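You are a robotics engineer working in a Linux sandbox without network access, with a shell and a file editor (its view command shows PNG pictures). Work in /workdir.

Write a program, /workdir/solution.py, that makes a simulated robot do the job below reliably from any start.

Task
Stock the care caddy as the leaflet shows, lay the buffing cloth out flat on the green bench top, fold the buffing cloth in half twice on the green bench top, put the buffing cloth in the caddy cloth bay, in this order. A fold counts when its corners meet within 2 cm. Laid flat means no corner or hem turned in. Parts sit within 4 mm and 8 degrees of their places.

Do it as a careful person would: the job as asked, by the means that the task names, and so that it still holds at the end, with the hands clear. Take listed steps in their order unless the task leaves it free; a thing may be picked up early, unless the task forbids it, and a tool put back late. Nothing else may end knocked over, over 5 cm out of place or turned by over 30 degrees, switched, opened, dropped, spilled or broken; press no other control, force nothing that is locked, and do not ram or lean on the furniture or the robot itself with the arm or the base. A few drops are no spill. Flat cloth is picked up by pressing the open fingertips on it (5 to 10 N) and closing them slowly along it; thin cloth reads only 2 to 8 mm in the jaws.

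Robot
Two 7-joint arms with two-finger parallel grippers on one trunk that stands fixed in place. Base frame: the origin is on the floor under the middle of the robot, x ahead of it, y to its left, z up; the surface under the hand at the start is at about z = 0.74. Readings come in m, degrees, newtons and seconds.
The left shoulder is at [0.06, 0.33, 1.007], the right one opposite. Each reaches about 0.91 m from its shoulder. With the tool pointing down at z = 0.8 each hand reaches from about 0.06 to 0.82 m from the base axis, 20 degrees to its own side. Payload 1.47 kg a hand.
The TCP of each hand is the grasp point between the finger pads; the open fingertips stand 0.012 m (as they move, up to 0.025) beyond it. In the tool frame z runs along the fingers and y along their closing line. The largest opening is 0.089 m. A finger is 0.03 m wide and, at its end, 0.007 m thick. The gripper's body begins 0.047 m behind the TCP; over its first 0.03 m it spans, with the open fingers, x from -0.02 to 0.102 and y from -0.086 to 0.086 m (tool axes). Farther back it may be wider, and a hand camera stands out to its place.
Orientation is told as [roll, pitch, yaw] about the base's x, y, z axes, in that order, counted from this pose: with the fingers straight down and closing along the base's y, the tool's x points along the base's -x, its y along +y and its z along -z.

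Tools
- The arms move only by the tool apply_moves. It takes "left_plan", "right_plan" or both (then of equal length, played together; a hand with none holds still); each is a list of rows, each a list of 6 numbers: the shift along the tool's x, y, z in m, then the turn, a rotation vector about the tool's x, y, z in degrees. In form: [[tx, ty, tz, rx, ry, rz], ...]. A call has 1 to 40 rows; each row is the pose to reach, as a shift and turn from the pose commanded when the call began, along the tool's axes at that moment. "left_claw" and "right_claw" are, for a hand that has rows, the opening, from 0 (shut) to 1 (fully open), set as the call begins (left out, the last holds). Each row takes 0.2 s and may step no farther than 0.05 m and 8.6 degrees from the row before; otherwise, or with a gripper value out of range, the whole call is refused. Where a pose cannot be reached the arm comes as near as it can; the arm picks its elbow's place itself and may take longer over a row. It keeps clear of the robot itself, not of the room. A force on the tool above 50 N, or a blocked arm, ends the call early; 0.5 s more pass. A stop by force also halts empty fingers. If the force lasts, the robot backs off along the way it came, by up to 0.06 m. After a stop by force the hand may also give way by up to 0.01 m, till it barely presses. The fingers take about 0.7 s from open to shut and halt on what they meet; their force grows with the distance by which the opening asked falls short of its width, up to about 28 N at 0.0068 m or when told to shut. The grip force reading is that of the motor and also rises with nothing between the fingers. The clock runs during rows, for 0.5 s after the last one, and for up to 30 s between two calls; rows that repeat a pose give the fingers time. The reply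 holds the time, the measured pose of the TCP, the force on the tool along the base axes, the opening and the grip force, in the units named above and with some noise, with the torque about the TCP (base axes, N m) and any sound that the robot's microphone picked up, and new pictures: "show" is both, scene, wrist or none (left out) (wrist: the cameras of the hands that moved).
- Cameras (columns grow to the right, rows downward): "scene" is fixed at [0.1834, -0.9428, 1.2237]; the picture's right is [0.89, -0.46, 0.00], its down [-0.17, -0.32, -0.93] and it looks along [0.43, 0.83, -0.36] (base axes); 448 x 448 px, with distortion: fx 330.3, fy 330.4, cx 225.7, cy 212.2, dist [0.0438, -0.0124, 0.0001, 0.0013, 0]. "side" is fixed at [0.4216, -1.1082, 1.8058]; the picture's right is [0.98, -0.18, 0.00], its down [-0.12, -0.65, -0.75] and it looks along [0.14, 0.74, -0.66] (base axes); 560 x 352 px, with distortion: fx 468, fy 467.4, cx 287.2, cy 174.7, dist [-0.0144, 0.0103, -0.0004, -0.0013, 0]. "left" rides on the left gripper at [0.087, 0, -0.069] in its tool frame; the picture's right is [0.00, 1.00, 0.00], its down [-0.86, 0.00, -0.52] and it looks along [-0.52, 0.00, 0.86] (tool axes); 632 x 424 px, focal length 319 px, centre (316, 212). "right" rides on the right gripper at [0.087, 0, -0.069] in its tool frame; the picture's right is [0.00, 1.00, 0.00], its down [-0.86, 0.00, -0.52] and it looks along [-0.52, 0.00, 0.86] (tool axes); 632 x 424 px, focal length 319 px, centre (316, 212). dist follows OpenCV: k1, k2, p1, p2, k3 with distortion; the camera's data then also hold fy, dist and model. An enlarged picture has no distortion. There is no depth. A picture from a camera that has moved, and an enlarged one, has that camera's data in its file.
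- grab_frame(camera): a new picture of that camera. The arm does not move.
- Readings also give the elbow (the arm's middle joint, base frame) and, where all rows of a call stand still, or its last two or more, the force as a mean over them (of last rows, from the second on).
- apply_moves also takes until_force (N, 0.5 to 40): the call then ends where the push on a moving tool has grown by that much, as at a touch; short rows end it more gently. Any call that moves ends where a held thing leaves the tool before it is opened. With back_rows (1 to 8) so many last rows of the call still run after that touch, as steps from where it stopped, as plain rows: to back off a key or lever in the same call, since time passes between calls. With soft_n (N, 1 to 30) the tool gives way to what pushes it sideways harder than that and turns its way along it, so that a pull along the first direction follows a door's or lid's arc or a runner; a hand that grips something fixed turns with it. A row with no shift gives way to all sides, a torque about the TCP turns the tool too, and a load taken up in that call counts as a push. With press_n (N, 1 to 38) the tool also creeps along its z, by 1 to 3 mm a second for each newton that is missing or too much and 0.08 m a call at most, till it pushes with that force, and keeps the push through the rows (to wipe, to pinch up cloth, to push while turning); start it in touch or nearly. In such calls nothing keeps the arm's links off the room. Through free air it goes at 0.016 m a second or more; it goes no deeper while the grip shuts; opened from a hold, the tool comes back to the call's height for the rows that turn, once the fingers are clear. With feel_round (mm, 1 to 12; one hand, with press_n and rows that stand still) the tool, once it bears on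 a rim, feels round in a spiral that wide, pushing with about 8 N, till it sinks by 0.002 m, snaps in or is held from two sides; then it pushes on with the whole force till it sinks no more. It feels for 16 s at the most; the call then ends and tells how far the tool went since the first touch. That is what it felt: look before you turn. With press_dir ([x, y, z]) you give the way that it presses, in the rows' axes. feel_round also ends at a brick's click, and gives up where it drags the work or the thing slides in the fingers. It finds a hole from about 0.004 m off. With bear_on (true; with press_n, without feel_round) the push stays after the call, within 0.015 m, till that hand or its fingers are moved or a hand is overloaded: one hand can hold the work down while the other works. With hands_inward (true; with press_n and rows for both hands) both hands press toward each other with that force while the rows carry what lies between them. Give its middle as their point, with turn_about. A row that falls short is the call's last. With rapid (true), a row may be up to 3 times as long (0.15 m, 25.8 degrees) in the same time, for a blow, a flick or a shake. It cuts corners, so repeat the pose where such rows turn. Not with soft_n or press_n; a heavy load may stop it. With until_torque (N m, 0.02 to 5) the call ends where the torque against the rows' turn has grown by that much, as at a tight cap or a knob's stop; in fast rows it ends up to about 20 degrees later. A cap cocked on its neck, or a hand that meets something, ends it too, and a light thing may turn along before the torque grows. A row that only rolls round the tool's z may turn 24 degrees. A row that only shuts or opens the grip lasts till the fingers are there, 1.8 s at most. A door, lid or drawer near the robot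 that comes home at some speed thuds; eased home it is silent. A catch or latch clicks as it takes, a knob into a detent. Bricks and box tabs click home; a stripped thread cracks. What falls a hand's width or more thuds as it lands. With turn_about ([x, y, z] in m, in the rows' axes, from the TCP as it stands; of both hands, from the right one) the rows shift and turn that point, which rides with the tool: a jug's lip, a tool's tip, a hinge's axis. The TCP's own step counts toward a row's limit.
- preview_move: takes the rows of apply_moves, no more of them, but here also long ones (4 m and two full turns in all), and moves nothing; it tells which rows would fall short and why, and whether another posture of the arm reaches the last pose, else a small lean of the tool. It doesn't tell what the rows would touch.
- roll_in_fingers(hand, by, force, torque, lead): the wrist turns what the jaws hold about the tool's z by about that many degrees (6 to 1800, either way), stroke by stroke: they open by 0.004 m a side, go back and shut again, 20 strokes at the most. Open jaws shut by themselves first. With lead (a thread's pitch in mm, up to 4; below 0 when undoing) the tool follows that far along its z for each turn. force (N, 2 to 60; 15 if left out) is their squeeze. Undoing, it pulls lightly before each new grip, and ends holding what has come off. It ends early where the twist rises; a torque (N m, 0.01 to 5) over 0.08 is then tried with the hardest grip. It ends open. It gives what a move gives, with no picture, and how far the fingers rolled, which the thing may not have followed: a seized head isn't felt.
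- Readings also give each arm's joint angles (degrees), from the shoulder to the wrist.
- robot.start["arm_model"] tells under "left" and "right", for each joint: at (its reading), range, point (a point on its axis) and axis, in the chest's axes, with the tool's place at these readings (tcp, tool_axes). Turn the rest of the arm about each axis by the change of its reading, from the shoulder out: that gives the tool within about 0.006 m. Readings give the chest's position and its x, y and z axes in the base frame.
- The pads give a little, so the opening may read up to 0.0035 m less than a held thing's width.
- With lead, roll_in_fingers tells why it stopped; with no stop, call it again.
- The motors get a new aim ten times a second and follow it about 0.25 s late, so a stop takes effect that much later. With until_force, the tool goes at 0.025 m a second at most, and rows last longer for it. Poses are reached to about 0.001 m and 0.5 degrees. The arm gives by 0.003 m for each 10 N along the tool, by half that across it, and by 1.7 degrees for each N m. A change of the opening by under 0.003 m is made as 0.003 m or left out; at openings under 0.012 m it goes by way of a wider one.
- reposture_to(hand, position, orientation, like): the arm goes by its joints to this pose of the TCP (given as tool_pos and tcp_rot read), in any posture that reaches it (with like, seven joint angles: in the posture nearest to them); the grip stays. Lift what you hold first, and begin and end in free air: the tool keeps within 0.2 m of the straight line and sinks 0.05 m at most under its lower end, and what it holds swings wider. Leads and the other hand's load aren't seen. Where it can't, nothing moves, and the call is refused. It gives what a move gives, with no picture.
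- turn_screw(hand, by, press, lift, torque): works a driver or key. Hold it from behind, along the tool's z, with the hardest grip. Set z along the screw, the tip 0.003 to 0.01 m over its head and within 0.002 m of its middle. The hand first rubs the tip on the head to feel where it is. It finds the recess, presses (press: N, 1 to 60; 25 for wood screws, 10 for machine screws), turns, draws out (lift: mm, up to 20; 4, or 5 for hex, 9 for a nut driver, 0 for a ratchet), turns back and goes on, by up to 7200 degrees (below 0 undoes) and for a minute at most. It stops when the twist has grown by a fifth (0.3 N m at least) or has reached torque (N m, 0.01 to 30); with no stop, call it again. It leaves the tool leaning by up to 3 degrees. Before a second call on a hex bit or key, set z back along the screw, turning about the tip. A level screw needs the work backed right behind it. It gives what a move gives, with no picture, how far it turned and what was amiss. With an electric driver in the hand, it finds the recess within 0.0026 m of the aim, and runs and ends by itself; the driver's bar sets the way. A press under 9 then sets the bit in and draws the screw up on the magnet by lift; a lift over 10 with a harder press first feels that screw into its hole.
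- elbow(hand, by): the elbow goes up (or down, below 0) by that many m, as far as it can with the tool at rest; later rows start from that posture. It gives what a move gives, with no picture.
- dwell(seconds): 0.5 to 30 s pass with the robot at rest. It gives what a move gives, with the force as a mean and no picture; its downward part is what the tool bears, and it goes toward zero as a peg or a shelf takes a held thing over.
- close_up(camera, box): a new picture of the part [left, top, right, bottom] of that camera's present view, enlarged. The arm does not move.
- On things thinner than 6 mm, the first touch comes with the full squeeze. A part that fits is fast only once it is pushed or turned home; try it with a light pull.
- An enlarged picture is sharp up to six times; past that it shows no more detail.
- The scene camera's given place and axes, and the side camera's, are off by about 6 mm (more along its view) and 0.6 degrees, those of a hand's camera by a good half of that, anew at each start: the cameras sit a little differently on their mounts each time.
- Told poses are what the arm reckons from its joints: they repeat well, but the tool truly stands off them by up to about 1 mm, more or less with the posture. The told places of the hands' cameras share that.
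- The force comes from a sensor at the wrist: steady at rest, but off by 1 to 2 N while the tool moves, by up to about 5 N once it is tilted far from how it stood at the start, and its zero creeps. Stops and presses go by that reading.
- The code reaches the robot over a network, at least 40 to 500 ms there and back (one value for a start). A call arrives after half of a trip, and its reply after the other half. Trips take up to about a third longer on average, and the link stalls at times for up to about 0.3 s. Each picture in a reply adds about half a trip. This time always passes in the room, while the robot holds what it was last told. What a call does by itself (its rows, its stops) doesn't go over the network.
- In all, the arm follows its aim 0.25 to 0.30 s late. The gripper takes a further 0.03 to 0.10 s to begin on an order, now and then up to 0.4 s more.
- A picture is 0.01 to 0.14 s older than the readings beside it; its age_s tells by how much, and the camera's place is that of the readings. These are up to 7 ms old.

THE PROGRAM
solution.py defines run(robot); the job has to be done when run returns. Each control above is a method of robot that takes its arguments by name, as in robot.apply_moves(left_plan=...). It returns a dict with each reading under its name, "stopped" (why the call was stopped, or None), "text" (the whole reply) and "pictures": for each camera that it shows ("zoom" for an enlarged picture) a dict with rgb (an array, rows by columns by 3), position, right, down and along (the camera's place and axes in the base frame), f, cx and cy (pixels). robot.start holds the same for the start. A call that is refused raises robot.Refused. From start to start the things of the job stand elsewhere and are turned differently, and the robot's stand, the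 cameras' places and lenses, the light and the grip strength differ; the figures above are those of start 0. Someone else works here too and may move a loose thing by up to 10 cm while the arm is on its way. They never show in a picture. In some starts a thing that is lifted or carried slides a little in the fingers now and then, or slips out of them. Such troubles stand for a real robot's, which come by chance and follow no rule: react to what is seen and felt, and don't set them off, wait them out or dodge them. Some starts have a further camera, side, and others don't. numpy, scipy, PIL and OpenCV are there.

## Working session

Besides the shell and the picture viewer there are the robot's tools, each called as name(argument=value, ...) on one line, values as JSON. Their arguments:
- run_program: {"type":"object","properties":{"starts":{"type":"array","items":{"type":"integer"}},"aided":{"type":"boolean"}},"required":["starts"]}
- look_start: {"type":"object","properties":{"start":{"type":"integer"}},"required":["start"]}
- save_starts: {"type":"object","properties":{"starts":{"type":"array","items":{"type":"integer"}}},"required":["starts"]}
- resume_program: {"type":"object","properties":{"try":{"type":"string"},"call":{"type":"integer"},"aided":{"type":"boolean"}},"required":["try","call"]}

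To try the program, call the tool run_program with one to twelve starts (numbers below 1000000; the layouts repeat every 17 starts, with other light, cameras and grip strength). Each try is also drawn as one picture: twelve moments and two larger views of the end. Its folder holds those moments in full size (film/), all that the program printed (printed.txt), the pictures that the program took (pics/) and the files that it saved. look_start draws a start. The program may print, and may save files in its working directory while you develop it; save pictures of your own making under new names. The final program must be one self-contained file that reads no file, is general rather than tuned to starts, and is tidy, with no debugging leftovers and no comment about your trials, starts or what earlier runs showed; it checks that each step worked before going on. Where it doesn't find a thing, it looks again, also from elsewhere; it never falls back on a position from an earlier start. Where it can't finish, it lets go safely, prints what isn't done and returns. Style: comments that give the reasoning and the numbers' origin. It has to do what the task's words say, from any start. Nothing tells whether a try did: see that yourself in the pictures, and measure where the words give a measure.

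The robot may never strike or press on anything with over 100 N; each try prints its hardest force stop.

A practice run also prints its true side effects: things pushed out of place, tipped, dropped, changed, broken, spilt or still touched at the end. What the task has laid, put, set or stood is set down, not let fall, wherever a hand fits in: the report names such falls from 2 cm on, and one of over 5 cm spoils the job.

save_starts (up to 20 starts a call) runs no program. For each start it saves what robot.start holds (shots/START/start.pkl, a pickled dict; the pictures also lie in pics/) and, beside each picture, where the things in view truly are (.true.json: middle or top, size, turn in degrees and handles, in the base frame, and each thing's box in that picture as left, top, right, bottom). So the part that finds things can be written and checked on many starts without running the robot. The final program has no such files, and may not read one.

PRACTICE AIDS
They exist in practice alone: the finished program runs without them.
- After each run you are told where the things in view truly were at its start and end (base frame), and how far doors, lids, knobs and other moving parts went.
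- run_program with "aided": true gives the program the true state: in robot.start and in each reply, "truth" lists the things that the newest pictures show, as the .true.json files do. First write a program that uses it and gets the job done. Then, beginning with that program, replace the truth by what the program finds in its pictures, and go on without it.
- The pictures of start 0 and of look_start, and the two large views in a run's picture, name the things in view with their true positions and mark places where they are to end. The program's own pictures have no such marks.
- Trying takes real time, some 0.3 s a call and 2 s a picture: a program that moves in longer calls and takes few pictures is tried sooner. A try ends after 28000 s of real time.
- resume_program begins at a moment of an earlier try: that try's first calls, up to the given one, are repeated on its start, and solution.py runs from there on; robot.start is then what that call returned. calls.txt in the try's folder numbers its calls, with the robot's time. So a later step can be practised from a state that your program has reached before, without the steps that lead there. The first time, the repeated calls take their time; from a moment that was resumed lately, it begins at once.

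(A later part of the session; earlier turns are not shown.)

```bash
cd /workdir && cat dev/f_cloth.py
```

```text
# ---------------------------------------------------------------------------
# The cloth as seen from above
# ---------------------------------------------------------------------------
SIDE = 0.294        # the cloth is a square of this side (measured in pictures)


def cross2(a, b):
    return a[..., 0] * b[..., 1] - a[..., 1] * b[..., 0]


class Tip:
    """A point that sticks out of the outline. `inward` halves its angle, and
    `merit` is near 1 for one of the cloth's own corners that lies flat and alone."""

    def __init__(self, point, inward, angle, merit):
        self.point, self.inward, self.angle, self.merit = point, inward, angle, merit


class Outline:
    """The cloth's outline on the level z: `points` run round it 1 mm apart, counter-clockwise."""

    CELL = 0.001

    def __init__(self, view, pixels, mask, z):
        self.view, self.pixels, self.z = view, pixels, z
        self.sight = cv2.erode(mask, np.ones((5, 5)), borderValue=0)
        rim = max(cv2.findContours(pixels, cv2.RETR_EXTERNAL, cv2.CHAIN_APPROX_NONE)[0], key=len)[:, 0]
        self.whole = view.sample(self.sight, rim).min() > 0.5
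        points = ndimage.gaussian_filter1d(view.onto(rim, z)[:, :2], 1.0, axis=0, mode="wrap")
        self.area = cross2(points, np.roll(points, -1, 0)).sum() / 2
        points, self.area = points[::1 if self.area > 0 else -1], abs(self.area)
        closed = np.vstack([points, points[:1]])
        run = np.r_[0, np.cumsum(np.linalg.norm(np.diff(closed, axis=0), axis=1))]
        steps = np.arange(0, run[-1], self.CELL)
        self.points = np.stack([np.interp(steps, run, closed[:, i]) for i in (0, 1)], 1)
        self.middle = at((self.points.min(0) + self.points.max(0)) / 2, z)
        moments = cv2.moments(self.points.astype(np.float32) * 1000)
        self.centre = np.array([moments["m10"] / moments["m00"] / 1000, moments["m01"] / moments["m00"] / 1000, z])

    @staticmethod
    def paint(view, mask, wood):
        """The cloth's pixels, or None. Its rounded edges shine pale, so the orange is grown by a little
        into whatever is redder than green. The caddy's `wood` has the same hue, but not half the colour."""
        red, green, blue = cv2.split(view.smooth)
        orange = (view.hue > 14) & (view.hue < 40) & (view.saturation > 0.52) & (mask > 0.5)
        pure = orange & (view.saturation > 0.8) & (red - blue > 0.9)
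        if not pure.any():
            return None
        orange &= ~wood | ((view.saturation > 0.7) & (red - blue > 0.55 * np.median((red - blue)[pure])))
        orange = cv2.morphologyEx(orange.astype(np.uint8), cv2.MORPH_OPEN, np.ones((3, 3)))
        reach = 2 * int(view.f / 110) + 1
        pixels = orange | (cv2.dilate(orange, np.ones((reach, reach))) & (red > 1.1 * green) & (mask > 0.5) & ~wood)
        count, labels, stats, _ = cv2.connectedComponentsWithStats(pixels)
        if count < 2 or stats[1:, cv2.CC_STAT_AREA].max() < (view.f / 15) ** 2:
            return None
        return ndimage.binary_fill_holes(labels == 1 + np.argmax(stats[1:, cv2.CC_STAT_AREA])).astype(np.uint8)

    def covers(self, points):
        return self.view.sample(self.pixels.astype(np.float32), self.view.project(points))

    def bite(self, point, closing, opening):
        """The place nearest to the point where fingers that close along that heading
        stand wholly on the cloth (they are 7 mm thick and 30 mm wide); or None."""
        along, across = (opening / 2 + 0.011) * heading(closing), heading(closing + 90)
        probes = np.array([a * along + b * across for a, b in
                           ((1, 0.005), (1, -0.005), (-1, 0.005), (-1, -0.005), (0, 0.015), (0, -0.015))])
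        places = at(point, self.z) + level_grid((-0.07, -0.07), (0.07, 0.07), 0.0015, 0).reshape(-1, 3)
        places = places[self.covers(places[:, None] + probes).min(1) > 0.5]
        return places[np.argmin(np.linalg.norm(places - point, axis=1))] if len(places) else None

    def creased(self, point, radius=0.018):
        """The share of the cloth round this point that is a hem or crease lying over other cloth. There
        the brightness changes by over 3 % in a millimetre; on smooth cloth by half that at most."""
        patch = self.view.project(point + level_grid((-radius,) * 2, (radius,) * 2, 0.0005, 0))
        bright = cv2.GaussianBlur(self.view.sample(self.view.log, patch)[..., :2].mean(2), (0, 0), 1.4)
        inner = cv2.erode(self.view.sample(self.pixels, patch), cv2.getStructuringElement(cv2.MORPH_ELLIPSE, (13, 13)))
        return ((np.hypot(*np.gradient(bright)) > 0.015) * inner).sum() / max(inner.sum(), 400)

    def tips(self):
        """Every bulge of the outline. An own corner has straight hems that meet sharply at a
        right angle, and no crease close by; where a fold ends, the outline is rounded."""
        points, count = self.points, len(self.points)
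        back, ahead = np.roll(points, 9, 0) - points, np.roll(points, -9, 0) - points
        angles = np.degrees(np.arctan2(cross2(ahead, back), (ahead * back).sum(1))) % 360
        sharpest = (angles == ndimage.minimum_filter1d(angles, 17, mode="wrap")) & (angles < 152)
        tips = []
        clear = self.view.sample(self.sight, self.view.project(np.c_[points, np.full(count, self.z)])) > 0.99
        for i in np.flatnonzero(sharpest & ndimage.minimum_filter1d(clear, 21, mode="wrap")):
            ways, feet, bends = [], [], []
            for sense in (1, -1):
                hem = points[(i + sense * np.arange(3, 20)) % count]
                _, spread, axes = np.linalg.svd(hem - hem.mean(0))
                ways.append(axes[0] * np.sign(axes[0] @ (hem[-1] - hem[0])))
                feet.append(hem.mean(0))
                bends.append(spread[1] / np.sqrt(len(hem)))
            angle = np.degrees(np.arctan2(cross2(*ways), ways[0] @ ways[1])) % 360
            inward = at(turn(UP, np.radians(angle / 2))[:2, :2] @ ways[0], 0)
            meet = feet[0] + ways[0] * cross2(feet[1] - feet[0], ways[1]) / max(cross2(*ways), 0.2)
            blunt = np.linalg.norm(points - meet, axis=1).min()
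            creased = self.creased(at(points[i], self.z) + 0.018 * inward)
            merit = np.exp(-((angle - 90) / 25) ** 2 - (max(blunt - 0.0012, 0) / 0.0015) ** 2
                           - (max(bends) / 0.0008) ** 2 - (creased / 0.15) ** 2)
            tip = Tip(at(meet if blunt < 0.003 else points[i], self.z), inward, angle, merit)
            tip.info = blunt, max(bends), creased
            tips.append(tip)
        return tips

    def quadrangle(self):
        """The four corners of the quadrangle that follows the outline best, in its
        order, and how far from it the outline strays at most."""
        hull = cv2.convexHull(self.points.astype(np.float32))
        corners = cv2.boxPoints(cv2.minAreaRect(hull)).astype(float)
        corners = corners[::1 if cross2(corners[1] - corners[0], corners[2] - corners[1]) > 0 else -1]
        for _ in range(3):
            ways = np.array([unit(b - a) for a, b in zip(corners, np.roll(corners, -1, 0))])
            nearest = np.argmin(np.abs(cross2(ways, self.points[:, None] - corners)), 1)
            if np.bincount(nearest, minlength=4).min() < 20:
                return np.c_[corners, np.full(4, self.z)], 1.0
            lines = [cv2.fitLine(self.points[nearest == k].astype(np.float32) * 1000, cv2.DIST_HUBER, 0, 0.01, 0.01)[:, 0]
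                     for k in range(4)]
            corners = np.array([a[2:] + a[:2] * cross2(b[2:] - a[2:], b[:2]) / cross2(a[:2], b[:2])
                                for a, b in zip(np.roll(lines, 1, 0), lines)], float) / 1000
        ways = np.array([unit(b - a) for a, b in zip(corners, np.roll(corners, -1, 0))])
        stray = np.abs(cross2(ways, self.points[:, None] - corners)).min(1).max()
        missing = np.linalg.norm(self.points[:, None] - corners, axis=2).min(0).max()
        return np.c_[corners, np.full(4, self.z)], max(stray, missing)
```

```bash
cd /workdir && sed -n 1,420p dev/g_cloth.py
```

```text
# ---------------------------------------------------------------------------
# Handling the cloth
# ---------------------------------------------------------------------------
def fingertips(point, rot):
    """The hand's pose with its nearly shut fingertips at that point. Leant
    sideways, the 0.03 m wide tips touch with one corner, so that goes there."""
    low = -np.sign(rot[2, 0]) * rot[:, 0]
    corner = at(min(0.011, 0.065 * abs(low[2])) * low, 0.014 * low[2])
    return point - tip_length(0.01) * rot[:, 2] - corner, rot


class Cloth:
    """Lays the cloth flat, folds it and puts it away, with a look at it between any two moves.

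    Every move ends with the cloth trailing behind the hands. What trails comes to lie straight,
    and the part in the jaws never has to turn over, which would leave a hem turned in."""

    BITE = 0.045        # the fingers are set down this far apart: a shorter span will not buckle
    PRESS = 7.0         # N, of the 5 to 10 that the task gives
    LIGHT = 2.5         # N: too little to drag the lower of two layers along
    PLEAT = (0.0018, 0.0039)    # the jaws read more than this on a pleat of one layer, and of two
    HAND = hand_points(BITE, 0.02)

    def __init__(self, bench):
        self.bench, self.rig = bench, bench.rig
        # The cloth's place is between the caddy and the wall, so far back
        # that it stays on the bench if it slips from the fingers.
        caddy = bench.caddy
        self.right = max(caddy.point((s * Caddy.HALF[0], Caddy.HALF[1]), 0)[1] for s in (1, -1))
        self.front = bench.front if bench.front is not None else caddy.pose[0] - 0.25
        self.near = max(self.front + 0.04, 0.32)
        self.middle = np.array([self.near + SIDE / 2, self.right + 0.025 + SIDE / 2, BENCH])
        self.spot = self.middle + (0.06, 0.05, 0)      # where to look for it first
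        self.holding = []       # the hands that have it
        self.spent = []         # pairs of points by which it was last laid, or could not be taken
        self.folds = None       # how often it has been folded since it lay flat; None if it is in disorder
        self.spine = heading(180)       # the way that its last fold faces

    # -- seeing -------------------------------------------------------------------
    def viewpoint(self, spot):
        """A pose of the right hand whose camera has the spot half a metre below it and
        12 degrees above its axis, which is the middle of what the fingers leave free."""
        options = itertools.product((0, 0.08, 0.16, 0.24), (20, 30, 40, 10), (0.52, 0.45), (180, 205))
        for aside, lean, height, yaw in sorted(options, key=lambda o: np.hypot(o[0], 0.008 * (o[1] - 20)) - o[2]):
            rot = attitude(yaw, lean, yaw + 180)
            eye = at(spot, BENCH + height) + height * np.tan(np.radians(lean - 19)) * heading(yaw) - (0, aside, 0)
            pose = eye - rot @ CAMERA_AT, rot
            if self.rig.fits("right", [pose]):
                return pose
        raise Failed("the right hand cannot get its camera over the cloth")

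    def outline(self, view, z):
        pos, rot = self.rig.pose("left")
        hand = [pos + box_points(box, 0.05) @ rot.T for box in hand_boxes(self.rig.opening("left"))]
        mask = view.without(hand, base=self.bench.mask(view))
        pixels = Outline.paint(view, mask, view.without([self.bench.caddy.corners()], base=np.ones_like(mask)) == 0)
        return None if pixels is None else Outline(view, pixels, mask, z)

    def look(self):
        """The cloth's outline, from above and enlarged."""
        bench, rig = self.bench, self.rig
        bench.park("left")
        z = BENCH + (0.002, 0.004, 0.008)[self.folds or 0]      # the height of its edges
        for spot in (self.spot, self.middle, self.middle + (0.1, 0.15, 0), self.middle + (0, -0.25, 0)):
            for last in (False, False, True):
                bench.travel("right", self.viewpoint(spot), grip=FULL_OPENING, hold=1)
                view = hand_view(rig, "right")
                outline = self.outline(view, z)
                if outline is None:
                    break
                if outline.whole or last or np.linalg.norm((outline.middle - spot)[:2]) < 0.02:
                    self.spot = outline.middle
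                    rows, columns = np.nonzero(outline.pixels)
                    box = np.clip([columns.min() - 14, rows.min() - 14, columns.max() + 14, rows.max() + 14],
                                  0, view.rgb.shape[1::-1] * 2)
                    view = hand_view(rig, "right", rig.call("close_up", camera="right", box=box.tolist()))
                    return self.outline(view, z) or outline
                spot = outline.middle
        raise Failed("the cloth is not to be seen")

    @staticmethod
    def neat(outline, folds):
        """Whether this is the outline of the cloth lying flat (0), or in half once or twice. A hem
        turned in makes a side short. Corners 0.02 m apart make a side of the fold 0.01 m long."""
        corners, stray = outline.quadrangle()
        sides = np.linalg.norm(corners - np.roll(corners, 1, 0), axis=1)
        sizes = SIDE * np.array([(1, 1, 1, 1), (1, 0.5, 1, 0.5), (0.5, 0.5, 0.5, 0.5)][folds])
        off = min(np.abs(sides - np.roll(sizes, shift)).max() for shift in (0, 1))
        skew = abs(np.linalg.norm(corners[0] - corners[2]) - np.linalg.norm(corners[1] - corners[3]))
        return outline.whole and stray < 0.011 and off < 0.01 and skew < 0.02

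    # -- planning the hands' moves ----------------------------------------------------
    def reach(self, hand, point, yaw, partner=None, least=0):
        """The pose with the fingertips at the point, leant as little as its reach and the room allow. Low down
        both fingertips have to be level, so it leans only about the closing line. With the other hand close
        by at the heading `partner`, the wrist leans away from it, by `least` degrees at least. None if out of reach."""
        rig, outward = self.rig, at(point - self.rig.chain[hand].shoulder, 0)
        toward = bearing(outward) + 180 * (np.linalg.norm(outward) < 0.45) if partner is None else partner
        if point[2] < BENCH + 0.02:
            toward = yaw + 180 * (abs(wrap(toward - yaw)) > 90)
        for lean in range(least, 41, 10):
            pose = fingertips(point, attitude(yaw, lean, toward))
            q = rig.chain[hand].posture(*pose, rig.SWIVELS[hand][0])
            if q is not None and rig.slack({hand: q}, [hand]) > 0.04 and q[3] > np.radians(36) and self.clear(pose):
                return pose
        return None

    def routes(self, hand, points, closing, turned=0.0, partner=None, least=0):
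        """Paths on which a hand comes down on the first point, to pinch along the heading `closing`,
        and then goes through the other points, turned by so many degrees. Its camera may face either way."""
        routes = []
        for yaw in sorted((closing + 90, closing - 90), key=lambda y: abs(wrap(y - 205))):
            poses = []
            for i, point in enumerate([at(points[0], HOVER - 0.04)] + points):
                if not poses or poses[-1] is not None:
                    by = turned * np.clip((i - 1) / 2, 0, 1)
                    poses.append(self.reach(hand, point, yaw + by, None if partner is None else partner + by, least))
            if poses[-1] is not None and points[0][0] > self.front + 0.01:
                routes.append(poses)
        return sorted(routes, key=lambda poses: round(poses[1][1][2, 2], 1))       # the more upright first

    def clear(self, pose):
        points = pose[0] + self.HAND @ pose[1].T
        return (self.bench.clearance(self.HAND, [(pose[0] + 0.004 * UP, pose[1])]) > 0.002
                and all(block.distance(points).min() > 0.015 for block in self.rig.obstacles))

    def plan(self, routes):
        """Of each hand's routes, the first that go together, and the joint angles to begin them with."""
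        for order in sorted(itertools.product(*(range(len(r)) for r in routes.values())), key=sum):
            paths = {hand: routes[hand][i] for hand, i in zip(routes, order)}
            joints = self.rig.rehearse(paths)
            if joints is not None:
                return paths, joints
        return None

    # -- making them ------------------------------------------------------------------
    def press_on(self, paths, joints, bite=BITE, press=PRESS):
        """Set the open fingertips on the cloth, at the paths' second poses."""
        bench, rig = self.bench, self.rig
        hands = [hand for hand in HANDS[::-1] if hand in paths]

        def bring(order):
            for hand in order:
                bench.travel(hand, paths[hand][0], grip=bite)
                rig.swing_elbow(hand, joints[hand])

        try:
            bring(hands)
        except Failed:      # the hand that came first is in the other's way
            bench.park("right")
            bring(hands[::-1])
        for height, options in ((0.02, {"step": 0.03}), (0.003, {"step": 0.005, "until_force": 4})):
            rig.play({hand: [(paths[hand][1][0] + height * UP, paths[hand][1][1])] for hand in hands}, **options)
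        self.holding = hands
        rig.grip(hands, bite, rows=4, press_n=press)

    def shut(self, layers=1, press=PRESS):
        """Pinch up the cloth. False, with the cloth smoothed down again, if a hand has fewer layers
        than that, or only the bare hem, which would slip out."""
        self.rig.grip(self.holding, 0.0, rows=5, press_n=press)
        self.debug("shut", self.holding)
        empty = [hand for hand in self.holding if not self.held(layers, [hand])]
        if empty and press == self.LIGHT:
            for opening in (self.BITE, 0.0):
                self.rig.grip(empty, opening, rows=5, press_n=self.PRESS)
            self.debug("shut", self.holding)
        if self.held(layers):
            return True
        self.let_go(press_n=3)
        return False

    def held(self, layers=1, hands=None):
        return all(self.rig.opening(hand) > self.PLEAT[(layers[hand] if isinstance(layers, dict) else layers) - 1] for hand in hands or self.holding)

    def carry(self, paths, step=0.02):
        """Move the hands that hold the cloth. Where it slips from one, they go on all the same:
        every path ends with the cloth on the bench, well back from the edge."""
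        for _ in range(3):
            if not self.rig.prepare(paths):
                raise Failed("the arms have no clear way with the cloth")
            stopped = self.rig.play(paths, step=step)["stopped"]
            self.debug("carried", list(paths))
            if not stopped:
                return
            if self.held():
                break
            paths = {hand: path[-2:] for hand, path in paths.items()}
        raise Failed("an arm was stopped with the cloth")

    def let_go(self, shifts=None, opening=BITE, **options):
        """Open the hands, shifting each by its vector meanwhile, and lift them off."""
        rig, hands = self.rig, self.holding
        self.debug("laid", hands)
        poses = {hand: rig.pose(hand) for hand in hands}
        if options:
            rig.grip(hands, 0.0, rows=3, **options)
            poses = {hand: rig.pose(hand) for hand in hands}
        rig.play({hand: [(pos + (shifts[hand] if shifts else 0), rot)] for hand, (pos, rot) in poses.items()},
                 step=0.008, grip=opening, hold=1, anyway=True, **options)
        self.lift_off()

    def lift_off(self):
        rig, hands, self.holding = self.rig, self.holding, []
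        self.debug("open", hands)
        paths = {}
        for hand in hands:
            # A wrist at full stretch cannot rise; leaning the fingers outward brings it nearer.
            pos, rot = rig.pose(hand)
            lean = np.clip(np.radians(55) - rig.joints()[hand][3], 0, 0.2)
            paths[hand] = [(pos + 0.05 * UP, turn(unit(np.cross(pos - rig.chain[hand].shoulder, UP)), lean) @ rot)]
        rig.play(paths, step=0.02, anyway=True)
        self.debug("up", hands)

    def set_down(self):
        """After a move that broke off: lower what the hands still hold, and let it go."""
        rig = self.rig
        for hand in self.holding:
            pos, rot = rig.pose(hand)
            floor = max(self.bench.caddy.height(pos), BENCH) + 0.04
            path = {hand: [fingertips(at((max(pos[0], self.near + 0.03), pos[1]), floor), rot)]}
            if path[hand][0][0][2] < pos[2] and rig.prepare(path):
                rig.play(path, step=0.02)
        if self.holding:
            self.let_go()

    def fingertip(self, hand):
        pos, rot = self.rig.pose(hand)
        return pos + tip_length(0.01) * rot[:, 2]

    # -- laying it out flat -----------------------------------------------------------
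    def pairs(self, outline):
        """Pairs of tips, one for the left hand and one for the right, the most promising first, each with how like a
        whole hem it looks. Else two far apart do: hung between them, the cloth opens and shows more corners."""
        rated, openness = [], min(outline.area / SIDE ** 2, 0.95)
        for a, b in itertools.permutations(outline.tips(), 2):
            way, length = unit(b.point - a.point), np.linalg.norm(b.point - a.point)
            if way[1] > 0.15 or length < 0.16:
                continue
            angles = np.degrees(np.arccos(np.clip([a.inward @ way, -b.inward @ way], -1, 1)))
            angles *= np.sign(cross2(way, np.array([a.inward, b.inward]))) * np.sign(cross2(way, outline.centre - a.point))
            across = cross2(way, outline.points - a.point[:2])
            beyond = min(across.max(), -across.min())       # a hem has all of the cloth on one side
            hem = np.exp(-(max(abs(length - 0.28) - 0.02, 0) / 0.03) ** 2 - (((angles - 45) / 40) ** 2).sum() - (beyond / 0.05) ** 2)
            rating = (0.1 + a.merit) * (0.1 + b.merit) * (hem + 0.3 * (1 - openness) ** 2 * min(length / SIDE, 1) ** 3)
            rated.append((rating * 0.4 ** self.tries(a, b) * (1 - 0.3 * way[1]), a, b, hem * min(a.merit, b.merit)))
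        return [pair for _, *pair in sorted(rated, key=lambda r: -r[0])]

    def tries(self, a, b):
        return sum(max(np.linalg.norm(a.point - p), np.linalg.norm(b.point - q)) < 0.06 for p, q in self.spent)

    def lay_points(self, pinches, way, travel, ironed):
        """Where the fingertips go that pinch at these points. Side by side they lift the cloth till it hangs free, and
        trail it into its place along `way`. They go farther along than down, so that it lands taut, but the last bit is
        straight down: the hem that dangles from the jaws must not be dragged under. Then they go on as they open."""
        left, right = pinches
        hanging = SIDE - 0.045      # the rest is in the jaws
        start = at((self.near + (0 if way[0] > 0 else travel + 0.06), self.right + 0.06), BENCH + SIDE)
        end = start + travel * way
        stages = [start, at(start + 0.005 * way, BENCH + hanging + 0.01)]
        if ironed:
            stages += [at(end, BENCH + 0.018), at(end, BENCH + 0.004), at(end + 0.045 * way, BENCH + 0.004)]
        else:
            stages += [at(end, BENCH + max(hanging - travel, 0) + 0.035), at(end, BENCH + 0.022), at(end + 0.015 * way, BENCH + 0.022)]
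        span = np.linalg.norm(right - left) * heading(90)
        shift = start + span / 2 - (left + right) / 2
        return {hand: [point, at(point + 0.25 * shift, BENCH + 0.12)] + [stage + side * span for stage in stages]
                for hand, point, side in zip(HANDS, pinches, (1, 0))}

    def lay_plan(self, outline, tips, askew, way, travel, ironed):
        """A plan for laying the cloth by these tips, or None. Pleats that run along the line between the hands let
        it hang as a plain sheet; the more they are `askew` to it, the more they turn its sides in."""
        line = bearing(tips[1].point - tips[0].point)
        # An own corner tells how its hem runs.
        twists = [(tip.merit > 0.3) * np.clip(wrap(bearing(tip.inward) - line - 45, 90), -30, 30) for tip in tips]
        closings = [line + np.copysign(90 - askew, wrap(bearing(tip.inward) - line, 180)) + twist for tip, twist in zip(tips, twists)]
        pinches = [outline.bite(tip.point, closing, self.BITE) for tip, closing in zip(tips, closings)]
        if any(point is None for point in pinches):
            return None
        points = self.lay_points([at(point, BENCH) for point in pinches], way, travel, ironed)
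        close = np.linalg.norm(pinches[1] - pinches[0]) < 0.215 and askew == 0      # upright, the wrists need that much
        routes = {}
        for hand, closing, twist, partner in zip(HANDS[::-1], closings[::-1], twists[::-1], (line + 180, line)):
            routes[hand] = self.routes(hand, points[hand], closing, wrap(-90 - line) - twist, *(partner + twist, 10) * int(close))
            if not routes[hand]:
                return None
        return self.plan(routes)

    def lay_out(self, outline):
        """Take the cloth in both hands, draw it taut and lay it down. False if no pair of tips is in reach.

        Held by a whole hem, it is laid the same way up as it was, and that hem is ironed out. Otherwise the hem
        that trails is the one to come out whole, so it is laid away from the robot, with that hem in easy reach."""
        for a, b, whole in self.pairs(outline)[:12]:
            same = heading(0) * -(np.sign(cross2(b.point - a.point, outline.centre - a.point)) or 1.0)
            options = [(0, same, 0.27, True)] * bool(whole > 0.12 and not self.tries(a, b))
            options += [(askew, heading(0), travel, False) for askew in (0, 45, 90) for travel in (0.25, 0.18)]
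            for askew, way, travel, ironed in options:
                plan = self.lay_plan(outline, (a, b), askew, way, travel, ironed)
                if plan is not None:
                    self.debug("chose", [], a.point, b.point, (a.merit, b.merit, whole), (askew / 1e3, way[0] / 1e3, travel, ironed / 1e3))
                    # Where it lies double, a light pinch may get the top layer alone, and the rest falls open.
                    doubled = outline.area < 0.6 * SIDE ** 2
                    self.press_on(*plan, press=self.LIGHT if doubled else self.PRESS)
                    if self.shut(press=self.LIGHT if doubled else self.PRESS):
                        self.stretch_and_lay(plan[0], way, ironed)
                    else:
                        self.spent.append((a.point, b.point))
                    return True
        return False

    def stretch_and_lay(self, paths, way, ironed):
        """Lift the cloth; the left hand draws it taut, as far as the wall lets it; then both lay it down."""
        rig, (pos, rot) = self.rig, paths["left"][3]

        def widened(by):
            return {"left": [(p + (0, by, 0), r) for p, r in paths["left"][3:]], "right": paths["right"][3:]}

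        self.carry({hand: path[2:4] for hand, path in paths.items()}, step=0.03)
        most = min(1.3 * SIDE - (pos[1] - paths["right"][3][0][1]), 0.2)
        most = next((by for by in np.arange(most, 0, -0.02) if rig.rehearse(widened(by), choices=3)), 0.0)
        if most and self.held() and rig.prepare({"left": widened(most)["left"][:1]}):
            rig.go("left", pos + (0, most, 0), rot, step=0.005, until_force=2.0)
        self.debug("stretched", HANDS)
        # Eased by 4 mm, the hem lands straight but not under strain.
        paths = widened(max(rig.pose("left")[0][1] - pos[1] - 0.004, 0))
        self.carry({hand: path[:-2] for hand, path in paths.items()}, step=0.03)
        self.debug("over", HANDS)
        self.carry({hand: path[-2:-1] for hand, path in paths.items()}, step=0.008 if ironed else 0.02)
        if ironed:
            self.iron(way)
        else:
            self.let_go({hand: 0.015 * way for hand in HANDS})
        self.spot, self.spent = self.middle, [[self.fingertip(hand) + 0.02 * way for hand in HANDS]]

    def iron(self, way):
        """Let go by undoing the pinch. The fingers press on the cloth; the inner one goes on a little, and
        the outer one by the whole opening more, which draws the pleat out flat."""
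        rig, press, opened = self.rig, 6, 0.0
        rig.grip(self.holding, 0.0, rows=4, press_n=press)
        self.debug("pressed", HANDS)
        for opening in (0.02, 0.04, 0.06):
            shift = ((opening - opened) / 2 + 0.005) * way
            rig.play({hand: [(rig.pose(hand)[0] + shift, rig.pose(hand)[1])] for hand in self.holding},
                     step=0.008, grip=opening, hold=1, anyway=True, press_n=press)
            opened = opening
            self.debug("op", HANDS)
        self.lift_off()

    def wipe_plan(self, strokes):
        """A plan for strokes, each a hand with the point that its inner finger holds and the heading that the outer one takes."""
        return self.plan({hand: self.routes(hand, [at(point + by * heading(way), BENCH) for by in (0.01, 0.05)], way)
                          for hand, (point, way) in strokes.items()})

    def wipe(self, strokes, plan, press=5):
        """One finger holds the cloth down. The other goes outward along it as the hand
        opens, meets a hem that is turned in, and pushes it over. It draws ridges out too."""
        rig, opened = self.rig, 0.013
        self.press_on(*plan, bite=opened, press=press)
        self.debug("pressed", self.holding)
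        for opening in self.variant("steps", (0.033, 0.052, 0.068, 0.08, 0.089)):
            sink = (tip_length(opened) - tip_length(opening)) * UP
            rig.play({hand: [(rig.pose(hand)[0] + (opening - opened) / 2 * heading(way) - sink, rig.pose(hand)[1])]
                      for hand, (_, way) in strokes.items()}, step=0.01, grip=opening, hold=1, anyway=True, press_n=press)
            opened = opening
            self.debug("op", self.holding)
        self.lift_off()

    def trail(self, outline, points, press=PRESS):
        """With one hand, lift the cloth near one of these points and trail it across its place."""
        self.bench.park("right")
        ends = [self.middle + (-0.03, side * 0.13, 0) for side in (-1, 1)]
        for place, closing in itertools.product(points, (90, 0, 45, 135)):
            point = outline.bite(place, closing, self.BITE)
            for hand, (start, end) in zip(HANDS, (ends, ends[::-1])) if point is not None else ():
                point[2] = self.bench.caddy.height(point)
                stages = [point, at(point, BENCH + 0.2), at(start, BENCH + 0.33), at(end, BENCH + 0.008)]
                plan = self.plan({hand: self.routes(hand, stages, closing, wrap(90 - closing, 180))})
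                if plan is not None:
                    self.debug("trail", [], point)
                    self.press_on(*plan, press=press)
                    if self.shut(press=press):
                        self.carry({hand: plan[0][hand][2:]}, step=0.03)
                        self.let_go()
                        self.spot, self.spent = self.middle, []
                    return
        raise Failed("no hand can get at the cloth")

    # -- folding ----------------------------------------------------------------------
    @staticmethod
    def hang_points(point, aside, target, way):
        """Where the fingertips go that have pinched a fold at the point: up, till both halves hang free, and
        along `way` till these lie round the target. The hand is `aside` of the fold's middle, and has 0.02 m in its jaws."""
        end = target + aside + way * (SIDE / 4 - 0.02)
        start = end - way * (SIDE / 2 + 0.01)
        return [point, at(point, BENCH + 0.12), at(start, max(target[2] + SIDE / 2 + 0.008, BENCH + SIDE / 2 + 0.01)),
                end - 0.04 * way + 0.028 * UP, end + 0.01 * UP]

    def lay_fold(self, paths, way, target):
        self.carry({hand: path[2:] for hand, path in paths.items()})
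        self.spot = target
        # Going on a little as they open, the fingers tip the fold over forward.
        self.let_go({hand: 0.012 * way for hand in paths}, opening=0.032)

    def fold(self, outline):
        """Both hands pinch up a middle line at its ends, so that the halves fall together.

        The arms only go together with the left hand 15 to 135 degrees from straight ahead of the right. So the first
        fold is laid askew, and the line across it comes within that range. There the hands stand close, and lean apart."""
        target = np.array([self.near + 0.125, self.right + 0.18, BENCH])
        corners = outline.quadrangle()[0]
        middles = (corners + np.roll(corners, 1, 0)) / 2
        lines = [sorted(middles[i::2], key=lambda p: -p @ heading(75 - 30 * self.folds)) for i in (0, 1)]
        if self.folds:
            lines, inset = [min(lines, key=lambda ends: np.linalg.norm(ends[0] - ends[1]))], 0.013
            options = itertools.product(((20, 20), (15, 15), (5, 25), (0, 35)), (35, 60, 20), (90, -90))
        else:
            lines, inset = sorted(lines, key=lambda ends: ends[1][1] - ends[0][1]), 0.016
            options = itertools.product([(0, 0)], (120, 112, 105), (90, -90))
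```

```bash
cd /workdir && sed -n 420,500p dev/g_cloth.py; cat dev/h_run.py; cat dev/dbg.py dev/c1.py dev/r1.py dev/quiet.py; cat dev/x18.py; cat dev/x16.py; cat dev/res.py; cat dev/mkres.py; cat mk.sh
```

```text
            options = itertools.product([(0, 0)], (120, 112, 105), (90, -90))
        for (left, right), (leans, laid, aside) in itertools.product(lines, options):
            line, half, way = bearing(left - right), np.linalg.norm(left - right) / 2 - inset, heading(laid + aside)
            # The half that comes to lie on top has 6 mm farther to go round a second fold.
            middle = at((left + right) / 2 - 0.003 * self.folds * heading(line + aside), BENCH)
            routes = {}
            for hand, side, lean in zip(HANDS, (1, -1), leans):
                points = self.hang_points(middle + side * half * heading(line), side * (half - 0.002) * heading(laid), target, way)
                routes[hand] = self.routes(hand, points, line + 90, laid - line, *(line + 90 + 90 * side, lean) * self.folds)
            plan = self.plan(routes)
            if plan is not None:
                self.debug("fold", [], np.array([*leans, line, laid, aside]) / 1e3)
                self.press_on(*plan, bite=self.variant("bite", self.BITE))
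                # Along the first fold one layer in the jaws brings the other with it.
                if self.shut(layers={hand: 1 + self.folds * (side * self.spine @ heading(line) < 0) for hand, side in zip(HANDS, (1, -1))}):
                    self.folds, self.spine = self.folds + 1, way
                    self.lay_fold(plan[0], way, target)
                return
        raise Failed("the hands cannot get at the cloth's middle line")

    def put_away(self, outline):
        """Take the folded cloth by its last fold, which holds all four layers together, and trail it into the bay.
        A pinch from above would get the top layer only, so one finger stands beside it and scoops it up."""
        bench, rig, bite = self.bench, self.rig, 0.04
        bench.park("right")
        corners = outline.quadrangle()[0]
        middles = (corners + np.roll(corners, 1, 0)) / 2
        i = np.argmax(middles @ self.spine)
        out = unit(np.cross(corners[i] - corners[i - 1], UP))
        point = at(middles[i] + (0.006 - bite / 2) * out, BENCH)
        target = bench.caddy.point(Caddy.BAY, Caddy.BAY_FLOOR)
        ways = np.degrees(bench.caddy.pose[2]) + np.arange(0, 360, 90)
        for way, hand in itertools.product(sorted(ways, key=lambda w: abs(wrap(w - bearing(out)))), HANDS[::-1]):
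            points = self.hang_points(point, 0, target, heading(way))
            points[1:2] = [at(point - 0.06 * out, BENCH + 0.13), at(points[2], Caddy.TOP + SIDE / 2 + 0.015)]
            plan = self.plan({hand: self.routes(hand, points, bearing(out), wrap(way - bearing(out)))})
            if plan is not None:
                self.press_on(*plan, bite=bite, press=5)
                # The hand follows the outer finger, so that the inner one stays put and drags no layer along.
                for opening in (0.028, 0.016, 0.0):
                    pos, rot = rig.pose(hand)
                    rig.go(hand, pos - 0.006 * out, rot, grip=opening, hold=1, press_n=5)
                if self.shut(layers=2, press=5):
                    self.spine = heading(way)
                    self.lay_fold(plan[0], self.spine, target)
                return
        raise Failed("no hand can take the folded cloth to the bay")

    def in_bay(self, outline):
        caddy = self.bench.caddy
        local = (np.c_[outline.points, np.zeros(len(outline.points))] - caddy.point(Caddy.BAY, 0)) @ turn(UP, caddy.pose[2])
        return np.abs(local).max() < Caddy.BAY_HALF + 0.002

    # -- the whole of it ----------------------------------------------------------------
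    def stow(self):
        """Each look decides the next move. A fold that came out untidy is opened and laid flat again."""
        lays = 0
        for _ in range(self.variant("rounds", 40)):
            try:
                outline = self.look()
                if self.folds is None or not self.neat(outline, self.folds):
                    self.folds = 0 if self.neat(outline, 0) else None
                self.debug("sides", [], outline)
                if self.folds == 2 and self.in_bay(outline):
                    return
                if self.folds is not None:
                    lays = 0
                    (self.put_away if self.folds == 2 else self.fold)(outline)
                else:
                    # Where two hands get nowhere, one hand stirs it up for them.
                    lays = lays + 1 if outline.area < 0.6 * SIDE ** 2 else 0
                    if lays % 5 == 4 or not self.lay_out(outline):
                        tips = sorted(outline.tips(), key=lambda t: -np.linalg.norm(t.point - outline.centre) - 0.05 * t.merit)
                        self.trail(outline, [tip.point for tip in tips] + [outline.centre])
            except Failed as trouble:
                print(f"With the cloth: {trouble}.")
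                self.set_down()
        raise Failed("the cloth is not folded and in its bay")


# ---------------------------------------------------------------------------
# The job
# ---------------------------------------------------------------------------
def run(robot):
    bench = Bench(robot)
    try:
        bench.look_round()
        Stocker(bench).stock()
        Cloth(bench).stow()
    except (Failed, robot.Refused) as trouble:
        print(f"Not done: {trouble}.")
    for hand in HANDS:
        bench.park(hand)


# ======================= DEBUG =======================
import time,pickle,traceback
np.set_printoptions(precision=1,suppress=True,linewidth=170)
_Rig=Rig
class Rig(_Rig):
    def __init__(s,robot):
        super().__init__(robot); s.truth={}; s.t0=time.time(); s.n=0; s.note(robot.start); s.tag=''; s.log=[]
    def note(s,r):
        for t in r.get('truth') or []: s.truth[t['name']]=t
    def call(s,name,**a):
        if name=='reposture_to' and np.abs(np.radians(a['like'])-s.joints()[a['hand']]).max()>1: print('   WIDE',s.n+1,a['hand'],np.degrees(s.joints()[a['hand']]).round(),np.round(a['like']),a['position'])
        try: r=super().call(name,**a)
        except s.robot.Refused as e: print('   REFUSED',name,e,a.get('hand'),a.get('like'),np.degrees(s.joints()[a.get('hand','left')])); raise
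        s.note(r); s.n+=1
        if 'other arm' in r['text']: print('   ARMS',round(s.room(s.joints(),[]),3),[np.degrees(q).round().tolist() for q in s.joints().values()])
        for l in r['text'].split('\n'):
            if not l.startswith(('left_','right_','clock','chest','stops so far','taken','left joints allow','right joints allow')) and 'times; it has' not in l and 'as much as was asked' not in l and l.strip(): s.log.append(f'{s.n} {l}'); QUIET and any(q in l for q in QUIET) or print('   !',s.n,l[:160])
        return r
    def say(s,tag,h):
        r=s.now
        print(f"#{s.n} {tag} t={r['clock']} rt={time.time()-s.t0:.0f} {h[0]} p={r[h+'_tool_pos']} F={r[h+'_wrist_force']} w={r[h+'_gripper_width']} g={r[h+'_finger_force']} sw={np.degrees(Chain.swivel(s.chain[h].forward(s.joints()[h])[2])):.0f}",flush=True)
    def cloth(s):
        t=s.truth['buffing cloth']; print('  cloth',t['own_corners'],t['lies_open'],t['top_z']); return np.array(t['own_corners'])
    def play(s,paths,**k):
        try: return super().play(paths,**k)
        except Failed:
            J=s.joints(); rows=s.rows({h:s.pose(h) for h in paths},paths,0.04,10.)
            for ps in zip(*rows.values()):
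                J2=dict(J,**{h:s.chain[h].solve(J[h],*p) for h,p in zip(rows,ps)}); bad=any(q is None for q in J2.values())
                if bad or s.slack(J2,rows)<0 or s.room(J2,rows)<0.008:
                    print('   WHY',list(rows),[(p[0]*1000).round() for p in ps],[np.degrees(q).round() for q in J.values()],None if bad else (round(s.slack(J2,rows),2),round(s.room(J2,rows),3))); break
                J=J2
            raise
QUIET=[]
_hand_view=hand_view
def hand_view(rig,hand,reply=None):
    reply=reply or rig.call('grab_frame',camera=hand)
    v=_hand_view(rig,hand,reply); v.n=rig.n
    import sys
    pickle.dump(dict(pic=reply['pictures'].get('zoom') or reply['pictures'][hand],hand=hand,mount=rig.mount[hand],light=v.light,read={k:x for k,x in rig.now.items() if k not in('pictures','text')},truth=dict(rig.truth),who=sys._getframe(1).f_code.co_name),open(f'p{rig.n:03d}{hand[0]}.pkl','wb'))
    return v
VAR={}
def _snap(s,tag):
    g=s.rig; cam='side' if 'side' in g.robot.start['pictures'] or getattr(g,'hasside',False) else 'scene'
    if not hasattr(g,'sv'): g.sv=View(g.robot.start['pictures'].get(cam) or g.call('grab_frame',camera=cam)['pictures'][cam])
    hs=list(s.holding) or None
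    c=np.mean([s.fingertip(h) for h in hs],0) if hs else s.spot.copy(); c=(c+at(s.middle,(c[2]+BENCH)/2))/2
    u=g.sv.project(c); r=g.sv.f*0.22/np.linalg.norm(c-g.sv.pos); H,W=g.sv.rgb.shape[:2]
    u=np.clip(u,[1.5*r,r],[W-1.5*r,H-r])
    p=g.call('close_up',camera=cam,box=[int(u[0]-1.5*r),int(u[1]-r),int(u[0]+1.5*r),int(u[1]+r)])['pictures']['zoom']
    pickle.dump(dict(pic=p,truth=dict(g.truth)),open(f'x{g.n:03d}_{tag}.pkl','wb'))
def _cd(s,tag,hands,*a):
    r=s.rig.now; f=lambda v:np.round(np.array(v)*1e3).astype(int).tolist()
    if tag=='sides':
        o=a[0]; q,stray=o.quadrangle(); t=s.rig.truth.get('buffing cloth'); s.open=1 if s.folds else o.area/SIDE**2
        print(f"#{s.rig.n} t={r['clock']:.0f} LOOK folds={s.folds} open={o.area/SIDE**2:.2f} whole={o.whole} sides",f(np.linalg.norm(q-np.roll(q,1,0),axis=1)),'stray',f(stray),'mid',f(o.centre[:2]),*(['truth',f(t['own_corners']),t['lies_open'],t['top_z']] if t else []))
        return
    if tag not in ('carried','open','op','up'): print(f"#{s.rig.n} t={r['clock']:.0f} {tag}",*[f"{h[0]}{f(s.fingertip(h))} yaw{bearing(-s.rig.pose(h)[1][:,0])%360:.0f} ln{np.degrees(np.arccos(-s.rig.pose(h)[1][2,2])):.0f} sw{np.degrees(Chain.swivel(s.rig.chain[h].forward(s.rig.joints()[h])[2])):.0f} F{r[h+'_wrist_force']} w{r[h+'_gripper_width']*1e3:.1f}" for h in hands],*[f(x) for x in a])
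    if tag in SNAP: _snap(s,tag)
    if tag in WRIST and s.open>0.4:
        for h in hands:
            p=s.rig.call('close_up',camera=h,box=[196,190,436,350])['pictures']['zoom']; pickle.dump(dict(pic=p),open(f'w{s.rig.n:03d}_{tag}_{h[0]}.pkl','wb'))
SNAP=(); WRIST=()
Cloth.debug=_cd; Cloth.variant=lambda s,k,d:VAR.get(k,d)
VAR['rounds']=18
def run(robot):
    b=Bench(robot); g=b.rig
    try:
        b.look_round(); print('cad',b.caddy.pose*[1e3,1e3,57.3],round(b.caddy.misfit,2),[p.key for p in b.parts if p.pose is None],b.front,g.wall_y)
        Stocker(b).stock()
    except Exception: print(traceback.format_exc()[-900:])
    try:
        print('CLOTH',g.n)
        Cloth(b).stow(); print('DONE')
    except Exception: print(traceback.format_exc()[-900:])
    for h in HANDS: b.park(h)
    print('rt',round(time.time()-g.t0),g.now['clock'],[p.key for p in b.parts if not p.seated])
def _tr(s,g):
    t=s.rig.truth.get(g.part.name)
    if not t: return ''
    f,a=g.part_at(*s.rig.pose('right')); return (np.array(t['centre'])-f-a[:,2]*g.part.shape.height/2)@s.rig.pose('right')[1]*1e3,t['tilt']
def _d0(s,L):
    g=L['grasp']; print(f"#{s.rig.n} {g.part.key} up={g.part.upright()} yaw{g.yaw} p{g.pitch} sure={g.part.sure:.2f} low",(L['pose'][0]-g.part.pose[0])@L['rot']*1e3,round(L['agreed'],2),L['stopped'] or '')
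def _d(s,L):
    g=L['grasp']; print(f"     held w={s.rig.opening('right')} dy={s.dy*1e3:.1f}",L['values']*[1e3,57.3],'match %.2f still %.2f'%(L['match'],L['still']),'true',*_tr(s,g))
def _d2(s,L):
    g=L['grasp']; f=g.part_at(*s.rig.pose('right'))[0]; print('     in:',L['miss'][:2]*1e3,(f-L['seat'])*1e3,'misfit',round(s.bench.misfit,2),'t',s.rig.now['clock'])
Stocker.debug=_d; Stocker.debug2=_d2; Stocker.debug0=_d0
def run(robot):
    b=Bench(robot)
    try:
        b.look_round(); print('cad',b.caddy.pose*[1e3,1e3,57.3],round(b.caddy.misfit,2),[p.key for p in b.parts if p.pose is None])
        Stocker(b).stock()
    except Exception: print(traceback.format_exc()[-600:])
    print('rt',round(time.time()-b.rig.t0),b.rig.now['clock'],[p.key for p in b.parts if not p.seated])
# all prints go to a file, not to the reply
import builtins
_lf=open('log.txt','w')
def print(*a,**k): k.pop('flush',0); builtins.print(*a,file=_lf,flush=True,**k)
def wr(c,tag,hands=HANDS,box=(106,100,526,424),snap=True):
    g=c.rig
    for h in hands:
        p=g.call('close_up',camera=h,box=list(box))['pictures']['zoom']; pickle.dump(dict(pic=p),open(f'w{g.n:03d}_{tag}_{h[0]}.pkl','wb'))
    t=g.truth['buffing cloth']; print(tag,np.round(np.array(t['own_corners'])*1e3).astype(int).tolist(),[g.opening(h) for h in hands],[np.round(c.fingertip(h)*1e3).tolist() for h in hands])
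    if snap: _snap(c,tag)
def scoop(c,out,bite,press):
    g=c.rig; n=int(np.ceil(bite/0.012)); ops=np.linspace(bite,0,n+1)
    for a,op in zip(ops,ops[1:]):
        g.play({h:[(g.pose(h)[0]-(a-op)/2*out,g.pose(h)[1])] for h in c.holding},grip=op,hold=1,press_n=press,anyway=True)
    g.grip(c.holding,0.0,rows=2,press_n=press)
def folds(c,b,g):
    c.folds=1; o=show(c); q=o.quadrangle()[0]; m=(q+np.roll(q,1,0))/2; b.park('right')
    ends=sorted(max((m[0::2],m[1::2]),key=lambda e:np.linalg.norm(e[0]-e[1])),key=lambda p:-p[1]); w=unit(ends[1]-ends[0]); B=0.035; bite=B+0.008
    p=at(ends[0]+(B-bite/2)*w,BENCH); s=at(ends[0]+B*w,BENCH); e=at(ends[1]-B*w,BENCH)
    pts=[p,s+0.004*UP,s+0.35*(e-s)+0.08*UP,s+0.65*(e-s)+0.08*UP,e+0.012*UP]
    plan=c.plan({'left':c.routes('left',pts,bearing(w))}); c.press_on(*plan,bite=bite,press=5); P=plan[0]['left']
    scoop(c,-w,bite,5); wr(c,'shut',['left'])
    for i in (3,4,5): c.carry({'left':[P[i]]}); wr(c,f'c{i}',['left'])
    pos,rot=g.pose('left'); g.go('left',pos+0.0*w,grip=0.02,hold=2); wr(c,'open',['left'])
    g.go('left',pos+0.055*w-0.004*UP,step=0.01); wr(c,'on',['left']); c.lift_off()
    c.folds=2; c.spot=(ends[1]-0.07*w); o=show(c); print(c.neat(o,2))
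def folds(c,b,g):
    global SNAP,WRIST
    SNAP=('laid','up','carried'); WRIST=('shut',)
    c.folds=1; c.spine=heading(210); o=show(c); c.fold(o); o=show(c); print(c.neat(o,2))
    if c.folds==2: c.put_away(o); o=show(c); print(c.neat(o,2),c.in_bay(o))
def wipe(c,b,g):
    global WRIST
    WRIST=('pressed','op'); o=show(c); q=o.quadrangle()[0]; far=sorted(sorted(q,key=lambda p:-p[0])[:2],key=lambda p:-p[1]); al=unit(far[0]-far[1]); w=bearing(al)-90
    S={h:(p-0.055*heading(w)-s*0.04*al,w) for h,p,s in zip(HANDS,far,(1,-1))}
    c.wipe(S,c.wipe_plan(S)); show(c)

RES=[(323.2, 'folds', [0.582, -0.202, 0.0], 0.32799999999999996, 0.465, [0.7950000000000004, -0.019999999999999574, -0.15721975511965977], [-0.0018601260309772975, -0.0030327121959579694, -0.0037513501748253435, -0.0009811642558807837, -0.003950779205866917, -0.0024588704224962326], True), (315.9, 'wipe', [0.532, -0.102, 0.0], 0.278, 0.5650000000000001, [0.7450000000000003, -0.059999999999999616, -0.0075], [0.001788514041059606, 0.0007666823588856656, 0.0031475272215605705, -0.0019628253511673917, 0.0023318120093880805, 0.001396464567560054], True)]
def run(robot):
    b=Bench.__new__(Bench); g=b.rig=Rig(robot); b.steps=leaflet_steps(); b.parts=sum(b.steps,[])
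    t=g.call('dwell',seconds=0.5)['clock']; _,fn,cad,b.front,g.wall_y,lf,mt,g.hasside=min(RES,key=lambda r:abs(r[0]+1-t))
    b.caddy=Caddy(cad); b.leaflet=np.array(lf); g.obstacles=Leaflet.blocks(b.leaflet); g.mount['right']=np.array(mt)
    for p in b.parts: p.pose=p.seat(b.caddy); p.seated=True
    c=Cloth(b); c.spot=c.middle; print(fn,time.strftime('%X'))
    try: globals()[fn](c,b,g)
    except Exception: print(traceback.format_exc()[-900:])
    print('rt',round(time.time()-g.t0),g.now['clock']-t,time.strftime('%X'))
def show(c):
    o=c.look(); c.debug('sides',[],o); return o
# mkres.py RUN/S@CALL=fn ... -> dev/res.py : benches as those runs knew them, picked by the clock
exec(open('/workdir/dev/ld.py').read())
import os
R=[]
for spec in sys.argv[1:]:
    spec,fn=spec.split('='); run,call=spec.split('@'); run=run.replace('/','_start'); n=int(run.split('start')[1]); call=int(call)
    fs=[f for f in sorted(glob.glob(f'runs/{run}/p*r.pkl')) if int(os.path.basename(f)[1:4])<=call] or sorted(glob.glob(f'runs/{run}/p*r.pkl'))
    d=pickle.load(open(fs[-1],'rb')); g,vs,T=shot(n%17); lf=Leaflet.find(vs); c0=T['care caddy']['centre']; c=d['truth'].get('care caddy') or T['care caddy']
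    t=float([l for l in open(f'runs/{run}/calls.txt') if l.split()[0]==str(call)][0].split()[1])
    R.append((t,fn,[c['centre'][0],c['centre'][1],float(np.radians(c['yaw']+90))],c0[0]-0.254,c0[1]+0.667,lf.tolist(),d['mount'].tolist(),'side' in g.robot.start['pictures']))
open('/workdir/dev/res.py','w').write(f'''
RES={R!r}
def run(robot):
    b=Bench.__new__(Bench); g=b.rig=Rig(robot); b.steps=leaflet_steps(); b.parts=sum(b.steps,[])
    t=g.call('dwell',seconds=0.5)['clock']; _,fn,cad,b.front,g.wall_y,lf,mt,g.hasside=min(RES,key=lambda r:abs(r[0]+1-t))
    b.caddy=Caddy(cad); b.leaflet=np.array(lf); g.obstacles=Leaflet.blocks(b.leaflet); g.mount['right']=np.array(mt)
    for p in b.parts: p.pose=p.seat(b.caddy); p.seated=True
    c=Cloth(b); c.spot=c.middle; print(fn,time.strftime('%X'))
    try: globals()[fn](c,b,g)
    except Exception: print(traceback.format_exc()[-900:])
    print('rt',round(time.time()-g.t0),g.now['clock']-t,time.strftime('%X'))
def show(c):
    o=c.look(); c.debug('sides',[],o); return o
''')
print([r[:2] for r in R])
#!/bin/sh
cd /workdir/dev && cat [a-h]_*.py dbg.py "$@" > ../solution.py && python3 -m py_compile ../solution.py && wc -l ../solution.py
```

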